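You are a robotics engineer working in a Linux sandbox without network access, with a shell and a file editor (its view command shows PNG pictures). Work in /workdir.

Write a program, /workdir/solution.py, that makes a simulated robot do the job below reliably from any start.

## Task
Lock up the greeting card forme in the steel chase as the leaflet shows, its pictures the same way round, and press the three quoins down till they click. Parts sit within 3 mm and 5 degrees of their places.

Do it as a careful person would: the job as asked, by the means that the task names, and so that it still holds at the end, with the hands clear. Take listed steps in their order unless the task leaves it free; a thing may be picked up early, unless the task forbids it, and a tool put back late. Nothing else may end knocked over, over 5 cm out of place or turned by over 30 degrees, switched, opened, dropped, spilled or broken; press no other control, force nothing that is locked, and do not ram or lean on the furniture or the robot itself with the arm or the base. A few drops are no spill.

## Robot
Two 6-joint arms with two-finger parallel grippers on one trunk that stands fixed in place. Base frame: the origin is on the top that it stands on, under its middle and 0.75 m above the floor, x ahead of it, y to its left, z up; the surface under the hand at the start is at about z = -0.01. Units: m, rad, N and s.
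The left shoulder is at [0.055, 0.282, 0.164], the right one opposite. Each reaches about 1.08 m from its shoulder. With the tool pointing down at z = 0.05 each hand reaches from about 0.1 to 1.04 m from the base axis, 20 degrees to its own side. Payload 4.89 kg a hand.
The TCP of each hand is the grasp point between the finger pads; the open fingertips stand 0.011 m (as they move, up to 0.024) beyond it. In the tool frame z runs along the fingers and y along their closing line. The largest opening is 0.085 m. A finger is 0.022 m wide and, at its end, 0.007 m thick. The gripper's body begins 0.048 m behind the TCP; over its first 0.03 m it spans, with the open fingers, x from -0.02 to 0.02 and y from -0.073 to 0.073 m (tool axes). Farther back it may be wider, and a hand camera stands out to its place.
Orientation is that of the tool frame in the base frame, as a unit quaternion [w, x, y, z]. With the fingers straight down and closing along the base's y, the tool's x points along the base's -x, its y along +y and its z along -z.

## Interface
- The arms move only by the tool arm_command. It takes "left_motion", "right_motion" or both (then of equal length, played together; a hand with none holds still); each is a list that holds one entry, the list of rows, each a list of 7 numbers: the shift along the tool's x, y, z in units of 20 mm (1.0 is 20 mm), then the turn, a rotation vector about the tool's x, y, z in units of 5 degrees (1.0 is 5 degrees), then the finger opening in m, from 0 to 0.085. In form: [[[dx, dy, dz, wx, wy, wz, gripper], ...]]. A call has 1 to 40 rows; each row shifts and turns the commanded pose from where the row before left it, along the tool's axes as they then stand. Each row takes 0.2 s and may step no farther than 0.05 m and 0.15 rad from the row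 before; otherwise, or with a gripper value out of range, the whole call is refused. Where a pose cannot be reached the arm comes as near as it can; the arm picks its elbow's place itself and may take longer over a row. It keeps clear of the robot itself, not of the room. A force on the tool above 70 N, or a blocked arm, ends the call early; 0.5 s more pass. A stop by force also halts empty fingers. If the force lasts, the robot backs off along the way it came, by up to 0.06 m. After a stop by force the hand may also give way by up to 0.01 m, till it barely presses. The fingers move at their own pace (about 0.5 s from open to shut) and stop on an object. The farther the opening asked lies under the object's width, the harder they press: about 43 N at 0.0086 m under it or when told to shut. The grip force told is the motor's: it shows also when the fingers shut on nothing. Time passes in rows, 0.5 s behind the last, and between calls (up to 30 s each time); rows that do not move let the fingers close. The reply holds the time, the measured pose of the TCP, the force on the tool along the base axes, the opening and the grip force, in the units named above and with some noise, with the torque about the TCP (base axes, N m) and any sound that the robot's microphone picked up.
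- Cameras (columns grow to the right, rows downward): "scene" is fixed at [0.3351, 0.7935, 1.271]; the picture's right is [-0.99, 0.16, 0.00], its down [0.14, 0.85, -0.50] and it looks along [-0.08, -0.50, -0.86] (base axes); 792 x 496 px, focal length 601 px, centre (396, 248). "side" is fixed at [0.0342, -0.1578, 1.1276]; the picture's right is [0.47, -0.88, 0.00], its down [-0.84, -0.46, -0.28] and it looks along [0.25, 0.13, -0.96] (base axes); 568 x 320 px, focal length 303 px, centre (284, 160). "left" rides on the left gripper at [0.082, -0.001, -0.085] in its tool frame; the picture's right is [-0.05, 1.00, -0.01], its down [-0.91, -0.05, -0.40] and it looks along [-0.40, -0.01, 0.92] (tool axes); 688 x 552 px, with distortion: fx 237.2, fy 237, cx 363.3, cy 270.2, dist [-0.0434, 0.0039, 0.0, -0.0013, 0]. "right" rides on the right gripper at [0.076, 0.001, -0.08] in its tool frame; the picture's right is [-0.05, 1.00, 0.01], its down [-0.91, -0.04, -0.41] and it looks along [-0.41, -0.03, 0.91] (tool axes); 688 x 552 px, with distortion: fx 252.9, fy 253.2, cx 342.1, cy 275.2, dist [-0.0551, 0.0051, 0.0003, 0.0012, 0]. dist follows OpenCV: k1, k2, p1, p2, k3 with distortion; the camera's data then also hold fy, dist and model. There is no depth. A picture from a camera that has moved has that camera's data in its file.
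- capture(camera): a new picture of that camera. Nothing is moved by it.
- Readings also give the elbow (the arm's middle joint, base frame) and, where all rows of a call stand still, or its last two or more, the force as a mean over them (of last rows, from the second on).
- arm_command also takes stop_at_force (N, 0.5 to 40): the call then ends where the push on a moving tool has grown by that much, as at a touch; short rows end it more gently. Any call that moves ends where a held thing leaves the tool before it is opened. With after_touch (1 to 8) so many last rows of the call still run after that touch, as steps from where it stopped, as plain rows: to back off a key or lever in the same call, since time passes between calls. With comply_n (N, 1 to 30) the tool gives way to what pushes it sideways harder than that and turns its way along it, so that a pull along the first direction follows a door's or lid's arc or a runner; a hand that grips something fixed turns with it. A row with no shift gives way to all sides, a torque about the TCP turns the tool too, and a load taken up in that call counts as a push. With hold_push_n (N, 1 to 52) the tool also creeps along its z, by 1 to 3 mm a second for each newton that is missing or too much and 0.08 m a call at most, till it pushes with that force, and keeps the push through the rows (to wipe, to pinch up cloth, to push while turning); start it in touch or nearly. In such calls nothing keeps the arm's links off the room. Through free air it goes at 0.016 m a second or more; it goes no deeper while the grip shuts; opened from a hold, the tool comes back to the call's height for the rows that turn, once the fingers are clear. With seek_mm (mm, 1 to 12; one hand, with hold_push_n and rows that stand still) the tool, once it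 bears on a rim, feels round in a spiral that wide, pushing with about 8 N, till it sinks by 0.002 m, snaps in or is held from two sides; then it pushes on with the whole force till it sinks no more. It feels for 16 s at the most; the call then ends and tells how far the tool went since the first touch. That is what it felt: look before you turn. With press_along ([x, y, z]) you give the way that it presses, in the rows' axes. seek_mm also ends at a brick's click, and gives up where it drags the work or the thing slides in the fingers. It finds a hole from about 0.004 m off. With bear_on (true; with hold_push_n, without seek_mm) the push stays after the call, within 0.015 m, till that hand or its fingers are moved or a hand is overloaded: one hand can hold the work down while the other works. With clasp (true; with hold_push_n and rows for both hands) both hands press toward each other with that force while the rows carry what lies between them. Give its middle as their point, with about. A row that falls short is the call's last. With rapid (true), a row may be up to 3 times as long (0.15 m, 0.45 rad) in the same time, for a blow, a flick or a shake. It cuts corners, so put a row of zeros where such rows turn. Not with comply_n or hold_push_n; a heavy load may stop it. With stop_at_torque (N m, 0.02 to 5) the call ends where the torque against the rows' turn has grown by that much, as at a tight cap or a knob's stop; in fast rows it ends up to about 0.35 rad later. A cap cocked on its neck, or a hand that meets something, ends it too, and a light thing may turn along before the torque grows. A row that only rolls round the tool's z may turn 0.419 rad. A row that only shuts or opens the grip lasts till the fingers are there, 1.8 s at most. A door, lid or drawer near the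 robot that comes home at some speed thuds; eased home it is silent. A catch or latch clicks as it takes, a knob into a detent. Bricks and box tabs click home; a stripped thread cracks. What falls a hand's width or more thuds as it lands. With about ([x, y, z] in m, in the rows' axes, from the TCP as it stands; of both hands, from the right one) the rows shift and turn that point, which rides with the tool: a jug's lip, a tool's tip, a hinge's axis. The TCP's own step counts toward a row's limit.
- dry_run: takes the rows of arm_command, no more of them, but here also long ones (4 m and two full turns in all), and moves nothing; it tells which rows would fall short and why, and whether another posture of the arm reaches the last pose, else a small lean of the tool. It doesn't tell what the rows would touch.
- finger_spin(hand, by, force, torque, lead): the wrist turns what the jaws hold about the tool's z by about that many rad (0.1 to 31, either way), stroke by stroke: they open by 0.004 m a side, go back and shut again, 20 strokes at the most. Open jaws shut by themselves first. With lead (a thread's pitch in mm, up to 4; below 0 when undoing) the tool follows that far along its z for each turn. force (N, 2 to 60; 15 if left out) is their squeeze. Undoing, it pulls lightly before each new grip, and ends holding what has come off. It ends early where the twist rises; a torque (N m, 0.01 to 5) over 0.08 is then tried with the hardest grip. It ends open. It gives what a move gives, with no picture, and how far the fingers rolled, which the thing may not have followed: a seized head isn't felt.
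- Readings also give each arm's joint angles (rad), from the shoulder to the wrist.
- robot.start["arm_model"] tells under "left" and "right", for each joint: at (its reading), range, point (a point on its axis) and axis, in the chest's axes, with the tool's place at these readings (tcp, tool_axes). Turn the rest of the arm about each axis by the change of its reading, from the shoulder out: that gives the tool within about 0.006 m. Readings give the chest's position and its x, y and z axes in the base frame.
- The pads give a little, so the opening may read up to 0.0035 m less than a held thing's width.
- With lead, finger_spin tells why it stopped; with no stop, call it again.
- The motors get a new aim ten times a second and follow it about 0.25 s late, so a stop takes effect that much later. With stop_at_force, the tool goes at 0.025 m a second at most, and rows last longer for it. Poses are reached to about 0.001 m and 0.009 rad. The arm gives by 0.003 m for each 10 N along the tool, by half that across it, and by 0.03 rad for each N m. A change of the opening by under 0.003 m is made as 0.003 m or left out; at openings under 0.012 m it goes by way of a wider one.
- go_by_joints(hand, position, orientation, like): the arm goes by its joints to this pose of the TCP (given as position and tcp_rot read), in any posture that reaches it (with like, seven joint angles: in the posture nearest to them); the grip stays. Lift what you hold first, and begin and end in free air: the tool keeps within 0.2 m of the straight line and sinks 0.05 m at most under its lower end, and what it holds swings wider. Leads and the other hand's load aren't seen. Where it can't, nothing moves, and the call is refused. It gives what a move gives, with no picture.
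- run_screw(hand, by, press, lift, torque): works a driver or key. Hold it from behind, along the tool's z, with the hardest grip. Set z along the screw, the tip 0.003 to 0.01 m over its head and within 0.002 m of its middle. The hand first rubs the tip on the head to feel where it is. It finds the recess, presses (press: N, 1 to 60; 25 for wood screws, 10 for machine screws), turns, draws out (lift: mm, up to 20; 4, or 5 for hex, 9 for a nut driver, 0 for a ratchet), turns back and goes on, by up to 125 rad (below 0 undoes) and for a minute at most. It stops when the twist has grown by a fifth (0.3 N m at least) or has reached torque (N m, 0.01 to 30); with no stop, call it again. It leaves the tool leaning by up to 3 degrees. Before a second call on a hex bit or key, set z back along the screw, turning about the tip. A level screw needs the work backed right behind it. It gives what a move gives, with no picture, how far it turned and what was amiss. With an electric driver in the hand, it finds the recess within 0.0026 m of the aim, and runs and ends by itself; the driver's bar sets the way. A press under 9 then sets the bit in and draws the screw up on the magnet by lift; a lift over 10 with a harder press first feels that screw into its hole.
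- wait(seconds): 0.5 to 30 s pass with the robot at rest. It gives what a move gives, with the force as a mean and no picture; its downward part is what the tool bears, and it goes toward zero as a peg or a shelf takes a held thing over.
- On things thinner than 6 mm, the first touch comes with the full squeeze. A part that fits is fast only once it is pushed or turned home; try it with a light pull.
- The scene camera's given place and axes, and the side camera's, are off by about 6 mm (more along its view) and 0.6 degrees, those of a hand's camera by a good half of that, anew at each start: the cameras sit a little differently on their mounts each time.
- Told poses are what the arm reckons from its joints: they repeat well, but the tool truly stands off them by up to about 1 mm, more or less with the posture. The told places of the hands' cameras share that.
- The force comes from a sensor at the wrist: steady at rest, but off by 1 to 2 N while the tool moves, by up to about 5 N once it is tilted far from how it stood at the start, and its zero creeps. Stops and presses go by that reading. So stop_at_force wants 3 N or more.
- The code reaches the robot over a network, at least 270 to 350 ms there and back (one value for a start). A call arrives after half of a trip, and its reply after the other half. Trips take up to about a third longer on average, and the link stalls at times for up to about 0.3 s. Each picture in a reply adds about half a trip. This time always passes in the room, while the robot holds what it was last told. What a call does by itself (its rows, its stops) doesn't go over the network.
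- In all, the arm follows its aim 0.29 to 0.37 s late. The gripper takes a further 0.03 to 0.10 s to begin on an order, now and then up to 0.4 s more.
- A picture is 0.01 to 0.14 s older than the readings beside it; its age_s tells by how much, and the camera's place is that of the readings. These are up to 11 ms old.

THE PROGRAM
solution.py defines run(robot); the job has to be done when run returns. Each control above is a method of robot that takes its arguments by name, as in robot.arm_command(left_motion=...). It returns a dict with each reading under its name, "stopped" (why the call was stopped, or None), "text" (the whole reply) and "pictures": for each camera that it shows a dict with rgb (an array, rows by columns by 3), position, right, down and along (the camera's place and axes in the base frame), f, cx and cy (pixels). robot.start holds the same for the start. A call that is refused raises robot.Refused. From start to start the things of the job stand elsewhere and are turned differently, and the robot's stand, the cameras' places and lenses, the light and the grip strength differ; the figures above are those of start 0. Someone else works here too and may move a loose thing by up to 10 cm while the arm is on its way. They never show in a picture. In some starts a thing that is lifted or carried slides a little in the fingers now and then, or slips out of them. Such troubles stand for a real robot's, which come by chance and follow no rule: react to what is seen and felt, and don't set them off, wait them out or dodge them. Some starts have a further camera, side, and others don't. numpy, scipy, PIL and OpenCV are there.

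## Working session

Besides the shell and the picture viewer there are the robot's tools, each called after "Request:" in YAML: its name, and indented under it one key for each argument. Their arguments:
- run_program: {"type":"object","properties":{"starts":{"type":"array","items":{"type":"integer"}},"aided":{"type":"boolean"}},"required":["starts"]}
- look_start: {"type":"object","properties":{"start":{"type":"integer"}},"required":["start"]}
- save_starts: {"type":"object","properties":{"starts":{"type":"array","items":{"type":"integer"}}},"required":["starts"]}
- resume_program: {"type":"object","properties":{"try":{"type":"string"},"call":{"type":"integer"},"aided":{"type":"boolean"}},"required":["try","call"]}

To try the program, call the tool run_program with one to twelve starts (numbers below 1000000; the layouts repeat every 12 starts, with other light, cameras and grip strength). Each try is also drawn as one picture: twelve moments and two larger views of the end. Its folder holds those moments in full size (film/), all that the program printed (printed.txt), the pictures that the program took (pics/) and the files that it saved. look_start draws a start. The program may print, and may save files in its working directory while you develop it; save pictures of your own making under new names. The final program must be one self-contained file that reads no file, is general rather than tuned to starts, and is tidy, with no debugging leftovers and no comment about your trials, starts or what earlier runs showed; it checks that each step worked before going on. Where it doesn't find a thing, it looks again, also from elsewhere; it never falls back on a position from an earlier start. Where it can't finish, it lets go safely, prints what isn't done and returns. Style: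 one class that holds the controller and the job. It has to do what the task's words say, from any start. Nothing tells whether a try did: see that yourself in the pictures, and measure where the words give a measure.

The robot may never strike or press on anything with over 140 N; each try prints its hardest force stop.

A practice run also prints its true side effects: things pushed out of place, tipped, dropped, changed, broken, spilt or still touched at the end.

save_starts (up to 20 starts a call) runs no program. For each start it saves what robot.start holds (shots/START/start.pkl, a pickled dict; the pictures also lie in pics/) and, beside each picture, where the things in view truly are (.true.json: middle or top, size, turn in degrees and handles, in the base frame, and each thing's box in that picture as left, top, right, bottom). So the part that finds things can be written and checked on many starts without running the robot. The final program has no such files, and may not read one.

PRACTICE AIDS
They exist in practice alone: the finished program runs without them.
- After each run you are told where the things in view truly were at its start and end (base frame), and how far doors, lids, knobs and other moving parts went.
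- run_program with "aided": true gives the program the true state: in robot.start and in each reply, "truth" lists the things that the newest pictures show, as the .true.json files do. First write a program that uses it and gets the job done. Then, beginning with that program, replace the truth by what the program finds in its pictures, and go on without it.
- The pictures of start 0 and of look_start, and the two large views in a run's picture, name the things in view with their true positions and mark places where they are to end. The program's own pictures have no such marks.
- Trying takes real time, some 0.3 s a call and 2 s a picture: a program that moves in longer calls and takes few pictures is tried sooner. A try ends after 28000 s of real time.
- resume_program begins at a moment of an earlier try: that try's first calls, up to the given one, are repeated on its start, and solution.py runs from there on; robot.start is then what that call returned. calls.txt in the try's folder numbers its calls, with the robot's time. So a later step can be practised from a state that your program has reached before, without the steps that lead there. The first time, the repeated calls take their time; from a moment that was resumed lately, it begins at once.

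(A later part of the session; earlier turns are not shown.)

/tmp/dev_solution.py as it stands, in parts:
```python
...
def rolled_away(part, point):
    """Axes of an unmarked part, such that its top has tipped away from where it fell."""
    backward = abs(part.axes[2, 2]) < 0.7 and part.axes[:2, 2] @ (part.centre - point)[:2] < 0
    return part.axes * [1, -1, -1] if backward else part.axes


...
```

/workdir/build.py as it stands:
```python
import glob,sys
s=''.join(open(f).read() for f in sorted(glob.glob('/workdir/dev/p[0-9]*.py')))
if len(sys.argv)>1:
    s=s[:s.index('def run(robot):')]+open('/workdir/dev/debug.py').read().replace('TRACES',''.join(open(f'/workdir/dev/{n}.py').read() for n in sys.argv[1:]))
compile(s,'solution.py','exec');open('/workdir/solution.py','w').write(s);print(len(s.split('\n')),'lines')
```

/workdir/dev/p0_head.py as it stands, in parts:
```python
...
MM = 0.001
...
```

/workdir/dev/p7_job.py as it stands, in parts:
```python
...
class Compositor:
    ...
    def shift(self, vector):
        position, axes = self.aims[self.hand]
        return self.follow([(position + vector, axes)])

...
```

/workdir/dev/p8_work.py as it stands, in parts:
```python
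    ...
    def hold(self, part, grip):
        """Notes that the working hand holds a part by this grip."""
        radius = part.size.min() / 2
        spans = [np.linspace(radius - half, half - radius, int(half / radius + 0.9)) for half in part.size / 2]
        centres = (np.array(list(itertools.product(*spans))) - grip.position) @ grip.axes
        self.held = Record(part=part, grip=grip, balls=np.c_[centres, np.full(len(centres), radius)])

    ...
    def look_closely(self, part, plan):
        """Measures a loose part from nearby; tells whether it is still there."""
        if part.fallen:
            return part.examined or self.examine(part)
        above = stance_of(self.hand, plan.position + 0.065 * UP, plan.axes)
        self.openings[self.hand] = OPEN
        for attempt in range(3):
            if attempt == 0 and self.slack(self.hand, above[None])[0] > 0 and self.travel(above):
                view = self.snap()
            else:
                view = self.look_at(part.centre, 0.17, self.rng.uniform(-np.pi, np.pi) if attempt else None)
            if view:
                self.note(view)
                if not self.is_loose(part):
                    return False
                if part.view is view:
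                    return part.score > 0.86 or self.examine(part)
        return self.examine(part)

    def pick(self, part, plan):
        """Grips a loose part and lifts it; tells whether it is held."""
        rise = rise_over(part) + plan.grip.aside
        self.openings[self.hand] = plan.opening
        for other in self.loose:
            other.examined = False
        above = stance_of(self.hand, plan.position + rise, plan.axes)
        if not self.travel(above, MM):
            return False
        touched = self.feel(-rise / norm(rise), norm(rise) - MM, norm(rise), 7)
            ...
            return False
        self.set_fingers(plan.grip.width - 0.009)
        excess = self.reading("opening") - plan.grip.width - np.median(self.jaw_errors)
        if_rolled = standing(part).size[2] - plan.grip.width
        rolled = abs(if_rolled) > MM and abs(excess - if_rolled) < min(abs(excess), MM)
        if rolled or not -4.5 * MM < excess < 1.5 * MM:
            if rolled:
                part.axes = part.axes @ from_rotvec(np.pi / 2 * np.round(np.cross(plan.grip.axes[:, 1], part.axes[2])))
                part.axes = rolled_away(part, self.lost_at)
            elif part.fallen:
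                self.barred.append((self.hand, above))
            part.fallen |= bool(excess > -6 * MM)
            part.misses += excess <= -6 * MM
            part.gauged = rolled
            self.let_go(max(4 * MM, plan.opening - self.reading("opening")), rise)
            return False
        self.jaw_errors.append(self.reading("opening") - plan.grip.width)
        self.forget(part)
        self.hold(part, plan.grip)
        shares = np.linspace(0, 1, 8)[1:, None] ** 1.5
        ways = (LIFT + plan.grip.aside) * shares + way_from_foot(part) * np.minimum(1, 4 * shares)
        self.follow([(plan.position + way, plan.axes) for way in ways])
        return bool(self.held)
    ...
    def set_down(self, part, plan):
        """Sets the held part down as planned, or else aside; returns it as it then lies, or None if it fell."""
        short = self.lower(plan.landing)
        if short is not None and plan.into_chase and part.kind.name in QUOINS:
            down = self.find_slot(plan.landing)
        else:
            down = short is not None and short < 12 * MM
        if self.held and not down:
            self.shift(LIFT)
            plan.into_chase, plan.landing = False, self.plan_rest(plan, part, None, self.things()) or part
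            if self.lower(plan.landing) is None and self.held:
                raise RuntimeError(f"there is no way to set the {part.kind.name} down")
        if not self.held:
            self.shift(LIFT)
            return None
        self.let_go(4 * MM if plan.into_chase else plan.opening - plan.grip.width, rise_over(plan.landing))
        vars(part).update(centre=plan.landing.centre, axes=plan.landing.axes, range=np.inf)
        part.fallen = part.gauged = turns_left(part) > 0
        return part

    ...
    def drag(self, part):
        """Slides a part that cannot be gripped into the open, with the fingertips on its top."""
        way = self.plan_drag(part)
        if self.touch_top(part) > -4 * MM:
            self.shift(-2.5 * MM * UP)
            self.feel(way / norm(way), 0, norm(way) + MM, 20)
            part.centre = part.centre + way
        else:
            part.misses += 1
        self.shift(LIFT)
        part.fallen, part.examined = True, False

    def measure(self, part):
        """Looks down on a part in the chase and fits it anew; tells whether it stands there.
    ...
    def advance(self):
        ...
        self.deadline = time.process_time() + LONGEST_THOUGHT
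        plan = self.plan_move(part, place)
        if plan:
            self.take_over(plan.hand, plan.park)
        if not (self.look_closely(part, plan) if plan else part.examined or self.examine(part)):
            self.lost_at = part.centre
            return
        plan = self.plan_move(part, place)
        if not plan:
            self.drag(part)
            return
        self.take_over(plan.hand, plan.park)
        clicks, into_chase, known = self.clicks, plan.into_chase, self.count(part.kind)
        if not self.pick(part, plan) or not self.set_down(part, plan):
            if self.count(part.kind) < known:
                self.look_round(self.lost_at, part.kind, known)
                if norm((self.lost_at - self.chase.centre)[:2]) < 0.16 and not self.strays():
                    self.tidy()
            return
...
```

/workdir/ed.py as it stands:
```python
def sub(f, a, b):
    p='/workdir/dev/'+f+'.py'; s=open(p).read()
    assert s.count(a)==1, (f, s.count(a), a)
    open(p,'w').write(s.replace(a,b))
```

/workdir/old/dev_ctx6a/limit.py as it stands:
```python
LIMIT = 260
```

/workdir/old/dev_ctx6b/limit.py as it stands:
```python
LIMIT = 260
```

```bash
cd /workdir && cat lg.sh odd.sh; ls runs | tail -8; ./lg.sh 037_start312 'pick|drag|plan_move|choose|set_down' 170 | head -70; grep -n "def loose_part" -A8 dev/p5*.py
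```

```text
#!/bin/bash
# lg.sh run pattern
grep -hE "$2" runs/$1/log.txt | sed 's/score //; s/sight //; s/, / /g; s/the commanded pose.*got//; s/the force on the tool changed by as much as was asked/touch/' | cut -c1-${3:-130}
#!/bin/bash
for d in runs/$1_start*; do echo "== ${d##*start}"; ./lg.sh ${d#runs/} 'leant|limit|LOST|NONE|DRAG|REJECTED|STRAY|ROUND|SHIFTED \[[0-9]|seat [0-9]+ False|pick False|measure False|find_slot False|look_at FAILED|push . False|F ([6-9]|[0-9]{2}) away|short ([6-9]|[0-9]{2})\.|pop|press False'"$2" 100; done
035_start312
035_start313
035_start314
035_start315
035_start319
035_start322
036_start312
037_start312
 175 l choose STRAY green spacer False of 2 
 175 l plan_move NONE green spacer 
 185 l plan_move NONE green spacer 
 185 l plan_drag DRAG [-12.6 -16.8 0.0] 
 190 l choose STRAY green spacer False of 2 
 190 l plan_move REST green spacer turns 0 swing 0.0 to [351.8 191.4 0.3] 
 201 r plan_move REST green spacer turns 0 swing 0.0 to [332.6 234.9 -0.1] 
 205 r pick True open-width 0.1 rolled False F 0 away 0 
 210 r choose STRAY big die True of 1 
 210 r plan_move REST big die turns 0 swing 0.0 to [341.4 341.1 2.1] 
 220 r plan_move REST big die turns 0 swing 0.0 to [327.5 331.9 2.1] 
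 226 r pick False open-width 24.5 rolled False F 1 away 0 
 226 r choose STRAY big die True of 1 
 226 r plan_move REST big die turns 0 swing 0.0 to [332.6 325.5 2.1] 
 236 r plan_move REST big die turns 0 swing 0.0 to [353.0 344.9 2.1] 
 241 r pick False open-width 24.5 rolled False F 1 away 0 
 241 r choose STRAY big die True of 1 
 241 r plan_move REST big die turns 0 swing 0.0 to [336.2 329.4 2.1] 
 251 r plan_move REST big die turns 0 swing 0.0 to [330.9 340.8 2.1] 
 257 r pick False open-width 19.7 rolled False F 1 away 0 
 257 r choose STRAY big die True of 1 
 257 r plan_move REST big die turns 0 swing 0.0 to [323.7 327.2 2.1] 
 267 r plan_move REST big die turns 0 swing 0.0 to [334.0 339.7 2.1] 
 272 r pick False open-width 19.7 rolled False F 1 away 0 
 272 r choose STRAY big die True of 1 
 272 r plan_move REST big die turns 0 swing 0.0 to [332.9 325.9 2.1] 
 283 l plan_move REST big die turns 0 swing 0.0 to [349.9 350.0 2.5] 
 288 l pick False open-width 24.6 rolled False F 2 away 0 
 288 l choose STRAY big die True of 1 
 288 l plan_move REST big die turns 0 swing 0.0 to [341.7 335.3 2.5] 
 298 l plan_move REST big die turns 0 swing 0.0 to [331.9 336.8 2.5] 
 303 l pick False open-width 25.0 rolled False F 1 away 0 
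 303 l choose STRAY big die True of 1 
 303 l plan_move REST big die turns 0 swing 0.0 to [349.0 340.2 2.5] 
 313 l plan_move REST big die turns 0 swing 0.0 to [350.9 331.8 2.5] 
 321 l pick False open-width 19.9 rolled False F 2 away 0 
 321 l choose STRAY big die True of 1 
 321 l plan_move REST big die turns 0 swing 0.0 to [339.5 330.9 2.5] 
dev/p5_stray.py:207:def loose_part(part, trust, view=None):
dev/p5_stray.py-208-    """A fitted part with what is known of it.
dev/p5_stray.py-209-
dev/p5_stray.py-210-    Fallen: it may not stand upright on the table. Examined: untouched since it was seen from all sides.
dev/p5_stray.py-211-    Gauged: the jaws have told which face is up. Misses: how often the fingers have not found it there.
dev/p5_stray.py-212-    """
dev/p5_stray.py-213-    return Record(**vars(part), trust=trust, view=view, range=norm(view.position - part.centre) if view else np.inf,
dev/p5_stray.py-214-                  fallen=False, examined=False, gauged=False, clicked=False, misses=0)
dev/p5_stray.py-215-
```

```bash
cd /workdir && cp -r dev old/dev_ctx7a && python - <<'E'
from ed import sub
sub('p5_stray','''    Gauged: the jaws have told which face is up. Misses: how often the fingers have not found it there.
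''','''    Gauged: the jaws have told which face is up. Misses: how often the fingers have not found it there.
    Fumbles: how often they have found it but got no hold.
''')
sub('p5_stray','clicked=False, misses=0)','clicked=False, misses=0, fumbles=0)')
sub('p8_work','''            if part.fallen:
                self.barred.append((self.hand, above))
            part.fallen = True
            self.shift(rise)
''','''            self.fumble(part, above)
            self.shift(rise)
''')
sub('p8_work','''                part.axes = rolled_away(part, self.lost_at)
            elif part.fallen:
                self.barred.append((self.hand, above))
            part.fallen |= bool(excess > -6 * MM)
            part.misses += excess <= -6 * MM
            part.gauged = rolled
''','''                part.axes, part.fallen = rolled_away(part, self.lost_at), True
            elif part.fallen or excess > -6 * MM:
                self.fumble(part, above)
            part.misses += excess <= -6 * MM
            part.gauged = rolled
''')
sub('p8_work','''    def pick(self, part, plan):
''','''    def fumble(self, part, stance):
        """Notes that a grip from this stance has failed: the part is to be examined, then taken another way."""
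        if part.fallen:
            self.barred.append((self.hand, stance))
            part.fumbles += 1
        part.fallen = True

    def pick(self, part, plan):
''')
sub('p8_work','''        part.fallen, part.examined = True, False

''','''        vars(part).update(fallen=True, examined=False, fumbles=0)

''')
sub('p8_work','''        if not plan:
            self.drag(part)
''','''        if not plan or part.fumbles > 1:
            self.drag(part)
''')
sub('p8_work','vars(part).update(centre=plan.landing.centre, axes=plan.landing.axes, range=np.inf)','vars(part).update(centre=plan.landing.centre, axes=plan.landing.axes, range=np.inf, fumbles=0)')
E
cat dev/limit.py; cat dev/undo.py; python build.py traces resume undo limit
```

```text
LIMIT = 330
def undone(s):
    resumed(s)
    s.loose.append(loose_part(Record(**vars(s.place_of(4)), score=.9, sight=1), 2.0)); s.loose[-1].fallen = True
    s.loose.append(s.placed.pop()); vars(s.loose[-1]).update(fallen=True, trust=2.0)
Compositor.survey = undone
2171 lines
```

Request:
resume_program:
  try: "035_start312"
  call: 175

```text
start 312: the program ran to its end; ended at 619 s after 45 calls; force stops 0; side effects: none; picture: runs/038_start312/film.png
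truly, at the start (base frame, m): long wooden stick middle [0.185, 0.17, -0.001], turned 83.0 degrees; copper lantern die middle [0.237, -0.478, 0.002], turned -96.0 degrees; green spacer middle [0.459, -0.072, 0.0], turned 102.0 degrees; big brass die middle [0.296, -0.325, 0.002], turned -115.0 degrees; green spacer middle [0.229, 0.246, 0.0], turned 175.0 degrees; copper lantern die middle [0.375, -0.179, 0.002], turned -116.0 degrees; long wooden stick middle [0.444, 0.071, -0.001], turned -60.0 degrees; black quad middle [0.339, -0.368, 0.0], turned 80.0 degrees; long brass die middle [0.296, -0.216, 0.002], turned 149.0 degrees; small coin die middle [0.101, -0.001, 0.002], turned -111.0 degrees; black quad middle [0.195, -0.329, 0.0], turned -17.0 degrees; long wooden stick middle [0.226, 0.461, -0.001], turned -82.0 degrees; dark side stick middle [0.5, 0.323, -0.001], turned -74.0 degrees; red spring quoin middle [0.462, -0.325, 0.0], turned -135.0 degrees; red spring quoin middle [0.186, 0.298, 0.0], turned 2.0 degrees; blue spring quoin middle [0.488, -0.26, 0.0], turned 118.0 degrees
truly, at the end (base frame, m): long wooden stick middle [0.369, 0.016, 0.004], turned -82.0 degrees; copper lantern die middle [0.237, -0.478, 0.002], turned -96.0 degrees; green spacer middle [0.335, 0.214, 0.0], turned 135.0 degrees; big brass die middle [0.337, 0.012, 0.007], turned -82.0 degrees; green spacer middle [0.331, 0.053, 0.005], turned 98.0 degrees; copper lantern die middle [0.327, 0.079, 0.007], turned -82.0 degrees; long wooden stick middle [0.444, 0.071, -0.001], turned -60.0 degrees; black quad middle [0.339, -0.368, 0.0], turned 80.0 degrees; long brass die middle [0.296, -0.216, 0.002], turned 149.0 degrees; small coin die middle [0.101, -0.001, 0.002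], turned -111.0 degrees; black quad middle [0.195, -0.329, 0.0], turned -17.0 degrees; long wooden stick middle [0.226, 0.461, -0.001], turned -82.0 degrees; dark side stick middle [0.5, 0.323, -0.001], turned -74.0 degrees; red spring quoin middle [0.462, -0.325, 0.0], turned -135.0 degrees; red spring quoin middle [0.186, 0.298, 0.0], turned 2.0 degrees; blue spring quoin middle [0.488, -0.26, 0.0], turned 118.0 degrees
Traceback (most recent call last):
  File "solution.py", line 2167, in run
    try: job.work()
         ~~~~~~~~^^
  File "solution.py", line 2083, in work
    faults = self.lock_up()
  File "solution.py", line 2071, in lock_up
    self.advance()
    ~~~~~~~~~~~~^^
  File "solution.py", line 2010, in advance
    if not plan or part.fumbles > 1:
                   ^^^^^^^^^^^^
AttributeError: 'types.SimpleNamespace' object has no attribute 'fumbles'

calls 220 pictures 15 cpu 20 clock 618.8
```

```bash
cd /workdir && sed -i 's/^Compositor.survey = undone/    for p in s.loose + s.placed: p.fumbles = 0\nCompositor.survey = undone/' dev/undo.py && cat dev/undo.py && python build.py traces resume undo limit
```

```text
def undone(s):
    resumed(s)
    s.loose.append(loose_part(Record(**vars(s.place_of(4)), score=.9, sight=1), 2.0)); s.loose[-1].fallen = True
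    s.loose.append(s.placed.pop()); vars(s.loose[-1]).update(fallen=True, trust=2.0)
    for p in s.loose + s.placed: p.fumbles = 0
Compositor.survey = undone
2172 lines
```

Request:
resume_program:
  try: "035_start312"
  call: 175

```text
start 312: the program ran to its end; ended at 945 s after 155 calls; force stops 0; side effects: the hand isn't clear of fo stick0; picture: runs/039_start312/film.png
truly, at the start (base frame, m): long wooden stick middle [0.185, 0.17, -0.001], turned 83.0 degrees; copper lantern die middle [0.237, -0.478, 0.002], turned -96.0 degrees; green spacer middle [0.459, -0.072, 0.0], turned 102.0 degrees; big brass die middle [0.296, -0.325, 0.002], turned -115.0 degrees; green spacer middle [0.229, 0.246, 0.0], turned 175.0 degrees; copper lantern die middle [0.375, -0.179, 0.002], turned -116.0 degrees; long wooden stick middle [0.444, 0.071, -0.001], turned -60.0 degrees; black quad middle [0.339, -0.368, 0.0], turned 80.0 degrees; long brass die middle [0.296, -0.216, 0.002], turned 149.0 degrees; small coin die middle [0.101, -0.001, 0.002], turned -111.0 degrees; black quad middle [0.195, -0.329, 0.0], turned -17.0 degrees; long wooden stick middle [0.226, 0.461, -0.001], turned -82.0 degrees; dark side stick middle [0.5, 0.323, -0.001], turned -74.0 degrees; red spring quoin middle [0.462, -0.325, 0.0], turned -135.0 degrees; red spring quoin middle [0.186, 0.298, 0.0], turned 2.0 degrees; blue spring quoin middle [0.488, -0.26, 0.0], turned 118.0 degrees
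truly, at the end (base frame, m): long wooden stick middle [0.369, 0.016, 0.004], turned -82.0 degrees; copper lantern die middle [0.331, -0.056, 0.007], turned -82.0 degrees; green spacer middle [0.343, -0.028, 0.005], turned -82.0 degrees; big brass die middle [0.337, 0.012, 0.007], turned -82.0 degrees; green spacer middle [0.331, 0.053, 0.005], turned 98.0 degrees; copper lantern die middle [0.327, 0.079, 0.007], turned -82.0 degrees; long wooden stick middle [0.444, 0.071, -0.001], turned -60.0 degrees; black quad middle [0.339, -0.368, 0.0], turned 80.0 degrees; long brass die middle [0.296, -0.216, 0.002], turned 149.0 degrees; small coin die middle [0.101, -0.001, 0.002], turned -111.0 degrees; black quad middle [0.195, -0.329, 0.0], turned -17.0 degrees; dark side stick middle [0.5, 0.323, -0.001], turned -74.0 degrees; red spring quoin middle [0.462, -0.325, 0.0], turned -135.0 degrees; red spring quoin middle [0.186, 0.298, 0.0], turned 2.0 degrees; blue spring quoin middle [0.488, -0.26, 0.0], turned 118.0 degrees; leaflet middle [0.611, 0.09, 0.114], turned -80.0 degrees
llow([(position + way * direction, axes) for way in ways], stop_at_force=force)
           ~~~~~~~~~~~^^^^^^^^^^^^^^^^^^^^^^^^^^^^^^^^^^^^^^^^^^^^^^^^^^^^^^^^^^^^^^^^^^^^^^^^^^^
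  File "solution.py", line 1370, in follow
    reply = self.robot.arm_command(**{self.hand + "_motion": [rows[first:first + 40]]}, **options)
  File "solution.py", line 2111, in call
    assert s.n < LIMIT and time.process_time() < 1200, 'limit'
           ^^^^^^^^^^^^^^^^^^^^^^^^^^^^^^^^^^^^^^^^^^
AssertionError: limit

calls 330 pictures 37 cpu 60 clock 945.2
```

```bash
cd /workdir && ./lg.sh 039_start312 'pick|drag|plan_move|choose|set_down|seat' 170 | head -70
```

```text
 175 l choose STRAY green spacer False of 2 
 175 l plan_move NONE green spacer 
 185 l plan_move NONE green spacer 
 185 l plan_drag DRAG [-12.2 -17.1 0.0] 
 190 l choose STRAY green spacer False of 2 
 190 l plan_move REST green spacer turns 0 swing 0.0 to [324.5 202.0 0.3] 
 201 r plan_move REST green spacer turns 0 swing 0.0 to [315.1 193.2 -0.1] 
 205 r pick True open-width -0.3 rolled False F 1 away 0 
 210 r choose STRAY big die True of 1 
 210 r plan_move REST big die turns 0 swing 0.0 to [339.7 293.9 2.1] 
 220 r plan_move REST big die turns 0 swing 0.0 to [341.2 294.6 2.1] 
 225 r pick False open-width 24.5 rolled False F 0 away 0 
 225 r choose STRAY big die True of 1 
 225 r plan_move REST big die turns 0 swing 0.0 to [344.8 292.8 2.1] 
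 235 r plan_move REST big die turns 0 swing 0.0 to [314.8 307.0 2.1] 
 240 r pick False open-width 24.5 rolled False F 1 away 0 
 240 r choose STRAY big die True of 1 
 240 r plan_move REST big die turns 0 swing 0.0 to [337.7 292.3 2.1] 
 250 r plan_move REST big die turns 0 swing 0.0 to [334.5 293.1 2.1] 
 250 r plan_drag DRAG [-13.8 -2.3 0.0] 
 255 r choose STRAY big die True of 1 
 270 r pick True open-width -0.3 rolled False F 3 away 0 
 287 l seat 3 True [0.1 0.4] 
 293 l pick True open-width -0.2 rolled False F 2 away 0 
 311 l seat 4 True [0.9 1.0] 
 318 r pick True open-width -0.4 rolled False F 2 away 0 
    if plan.into_chase and (self.seat(part index) or part.clicked):
  File "solution.py" line 1951 in seat
```

```bash
cd /workdir && grep -nE '^ *(22[0-6]) ' runs/039_start312/log.txt | cut -c1-250; cat dev/traces.py | head -70
```

```text
16: 220 r locate exam big die at [337.0, 12.4, 7.4] up [ 0. -0.  1.] e0.42 c0.63 f0.73 n5 (6s)
17: 220 r look_closely big die True [337.0, 12.4, 7.4] score 1.11 cost 4.1 (9s)
18: 220 r plan_move REST big die turns 0 swing 0.0 to [341.2, 294.6, 2.1] 
19: 225 r pick False open-width 24.5 rolled False F 0 away 0 
20: 225 r choose STRAY big die True of 1 
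21: 225 r plan_move REST big die turns 0 swing 0.0 to [344.8, 292.8, 2.1] 
traced('snap', keep)
traced('calibrate', lambda s, r: '%s yaw %.2f scale %.4f score %.2f n %d' % (mm(s.chase.centre), np.degrees(s.chase.yaw), s.chase.scale, s.chase.score, len(r)))
traced('survey', lambda s, r: str([(p.kind.name, mm(p.centre[:2]), round(float(p.trust), 2)) for p in s.loose if p.trust < .5]) + ' n=%d fixtures %d' % (len(s.loose), len(s.fixtures)))
traced('travel', lambda s, r, *a: '' if r else 'FAILED %s got %s' % (np.round(a[0], 2), np.round(s.stance(s.hand), 2)))
traced('look_at', lambda s, r, *a: '' if r else 'FAILED %s' % mm(a[0]))
traced('look_closely', lambda s, r, p, plan: '%s %s %s score %.2f cost %.1f' % (p.kind.name, r, mm(p.centre), p.score, plan.cost))
traced('plan_move', lambda s, r, p, place: 'NONE %s' % p.kind.name if not r else '' if r.into_chase else 'REST %s turns %d swing %.1f to %s' % (p.kind.name, turns_left(p), r.grip.swing, mm(r.landing.centre)))
traced('pick', lambda s, r, p, plan: '%s open-width %s rolled %s F %.0f away %.0f' % (r, mm(s.reading('opening') - plan.grip.width), p.gauged, norm(s.reading('contact_force')), 1000 * norm(way_from_foot(p))))
traced('lower', lambda s, r, l: 'LOST' if r is None else 'short %s' % mm(r))
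traced('find_slot', lambda s, r, l: '%s %s' % (r, s.held and mm((s.pose()[0] - tool_at(l, s.held.grip)[0]) @ turn(2, s.chase.yaw))))
traced('push', lambda s, r, p, place, axis: '%d %s %s' % (axis, r, mm((p.centre - place.centre) @ place.axes)[:2]))
traced('measure', lambda s, r, p: '%s score %.2f sight %.2f at %s yaw %.1f' % (r, p.score, p.sight, loc(s, p.centre)[:2], np.degrees(wrap(yaw_of(p) - s.chase.yaw, 2 * np.pi / p.kind.ways))))
traced('seat', lambda s, r, p, i: '%d %s %s' % (i, r, mm(-s.misplacement(p, i)[0])))
traced('press', lambda s, r, p: str(p.clicked))
def told(p): return '%s at %s up %s e%.2f c%.2f f%.2f' % (p.kind.name, mm(p.centre), p.axes[2].round(2), p.edges, p.colour, p.face)
traced('locate', lambda s, r, views, kind, point, half, guess=None, decoys=(): ('exam ' if guess else 'WIDE ') + told(r) + ' n%d' % len(views))
traced('examine', lambda s, r, p: '' if r else 'REJECTED')
traced('plan_drag', lambda s, r, p: 'DRAG %s' % mm(r))
traced('touch_top', lambda s, r, p: str(mm(r)))
traced('shifted', lambda s, r, t: 'SHIFTED %s' % r)
traced('choose', lambda s, r, i: '' if not s.strays() else 'STRAY %s %s of %d' % (r[0].kind.name, bool(r[1]), len(s.strays())))
traced('look_round', lambda s, r, spot, kind, wanted: 'ROUND %s %s %d/%d' % (mm(spot[:2]), kind.name, s.count(kind), wanted))
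```

```bash
cd /workdir && ls runs/039_start312; grep -nE '^ *(22[0-6]|4[5-9]|5[01])\b' runs/039_start312/calls.txt | cut -c1-300; cat dev/debug.py
```

```text
calls.txt
film
film.png
log.txt
pics
printed.txt
solution.py
views.pkl
45:45 137.3 s arm_command
46:46 138.5 s arm_command
47:47 141.8 s arm_command
48:48 142.1 s capture
49:49 148.0 s arm_command
50:50 148.3 s capture
51:51 151.4 s arm_command
220:220 613.9 s capture
221:221 627.1 s arm_command
222:222 630.9 s arm_command
223:223 632.4 s arm_command
224:224 634.0 s arm_command
225:225 635.2 s arm_command
226:226 640.6 s arm_command


# ---- development only
import pickle, time, traceback
LOG = []; VIEWS = []; LIMIT = 1100
def log(*a): LOG.append(' '.join(str(x) for x in a))
def mm(v): return np.round(np.asarray(v, float) * 1000, 1).tolist()
def traced(name, after):
    old = getattr(Compositor, name)
    def new(self, *a, **k):
        t = time.process_time(); r = old(self, *a, **k)
        try: text = after(self, r, *a, **k)
        except Exception as e: text = 'logerr %r' % e
        if text: log('%4d %s %s' % (self.robot.n, self.hand[0], name), text, '(%.0fs)' % (time.process_time() - t) if time.process_time() - t > 3 else '')
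        return r
    setattr(Compositor, name, new)
def loc(s, p): return mm((p - s.chase.centre) @ turn(2, s.chase.yaw)) if s.hand in s.chases else mm(p)
class Spy:
    def __init__(s, robot): s.r = robot; s.start = robot.start; s.Refused = robot.Refused; s.n = 0; s.keys = None
    def __getattr__(s, name):
        def call(**k):
            assert s.n < LIMIT and time.process_time() < 1200, 'limit'
            s.n += 1; r = getattr(s.r, name)(**k)
            s.truth = r.get('truth', [])
            if name == 'arm_command':
                s.keys = s.keys or set(r)
                extra = {q: r[q] for q in set(r) - s.keys if not any(w in q for w in ('mean', 'allow', 'stop', 'hardest'))}
                if extra or (r['stopped'] and 'stop_at_force' not in k) or 'hold_push_n' in k or 'ound' in r['text']:
                    'row 1 (' in str(extra) or log('%4d' % s.n, 'REPLY', r['stopped'], list(extra.values()), [l for l in r['text'].split('\n') if not l.startswith(('left', 'right', 'chest', 'clock', 'stop', 'hardest', 'heard'))])
            return r
        return call
def keep(s, v):
    VIEWS.append(dict(n=s.robot.n, hand=s.hand, image=cv2.imencode('.jpg', np.uint8(v.image * 255 + .5), [1, 96, 7, 0x111111])[1], clear=cv2.imencode('.png', v.clear)[1],
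                      **{k: getattr(v, k) for k in ('lens', 'dist', 'told', 'position', 'axes', 'white')}, pose=s.pose(), opening=s.reading('opening'),
                      held=s.held and (s.held.part.kind.name, s.held.part.size, vars(s.held.grip)), chase=s.chases.get(s.hand),
                      placed=[(p.kind.name, p.centre, p.axes, p.size) for p in s.placed], loose=[(p.kind.name, p.centre, p.axes, p.size) for p in s.loose], fixtures=s.fixtures, lost_at=s.lost_at, flags=[(p.trust, p.fallen, p.gauged) for p in s.loose]))
TRACES
def run(robot):
    job = Compositor(Spy(robot)); t = time.process_time()
    try: job.work()
    except Exception: log(traceback.format_exc()); print(traceback.format_exc()[-500:])
    print('calls', job.robot.n, 'pictures', len(VIEWS), 'cpu', round(time.process_time() - t), 'clock', job.readings.get('clock'))
    open('log.txt', 'w').write('\n'.join(LOG) + '\n'); pickle.dump(VIEWS, open('views.pkl', 'wb'))
```

```bash
cd /workdir && python build.py traces
```

```text
2155 lines
```

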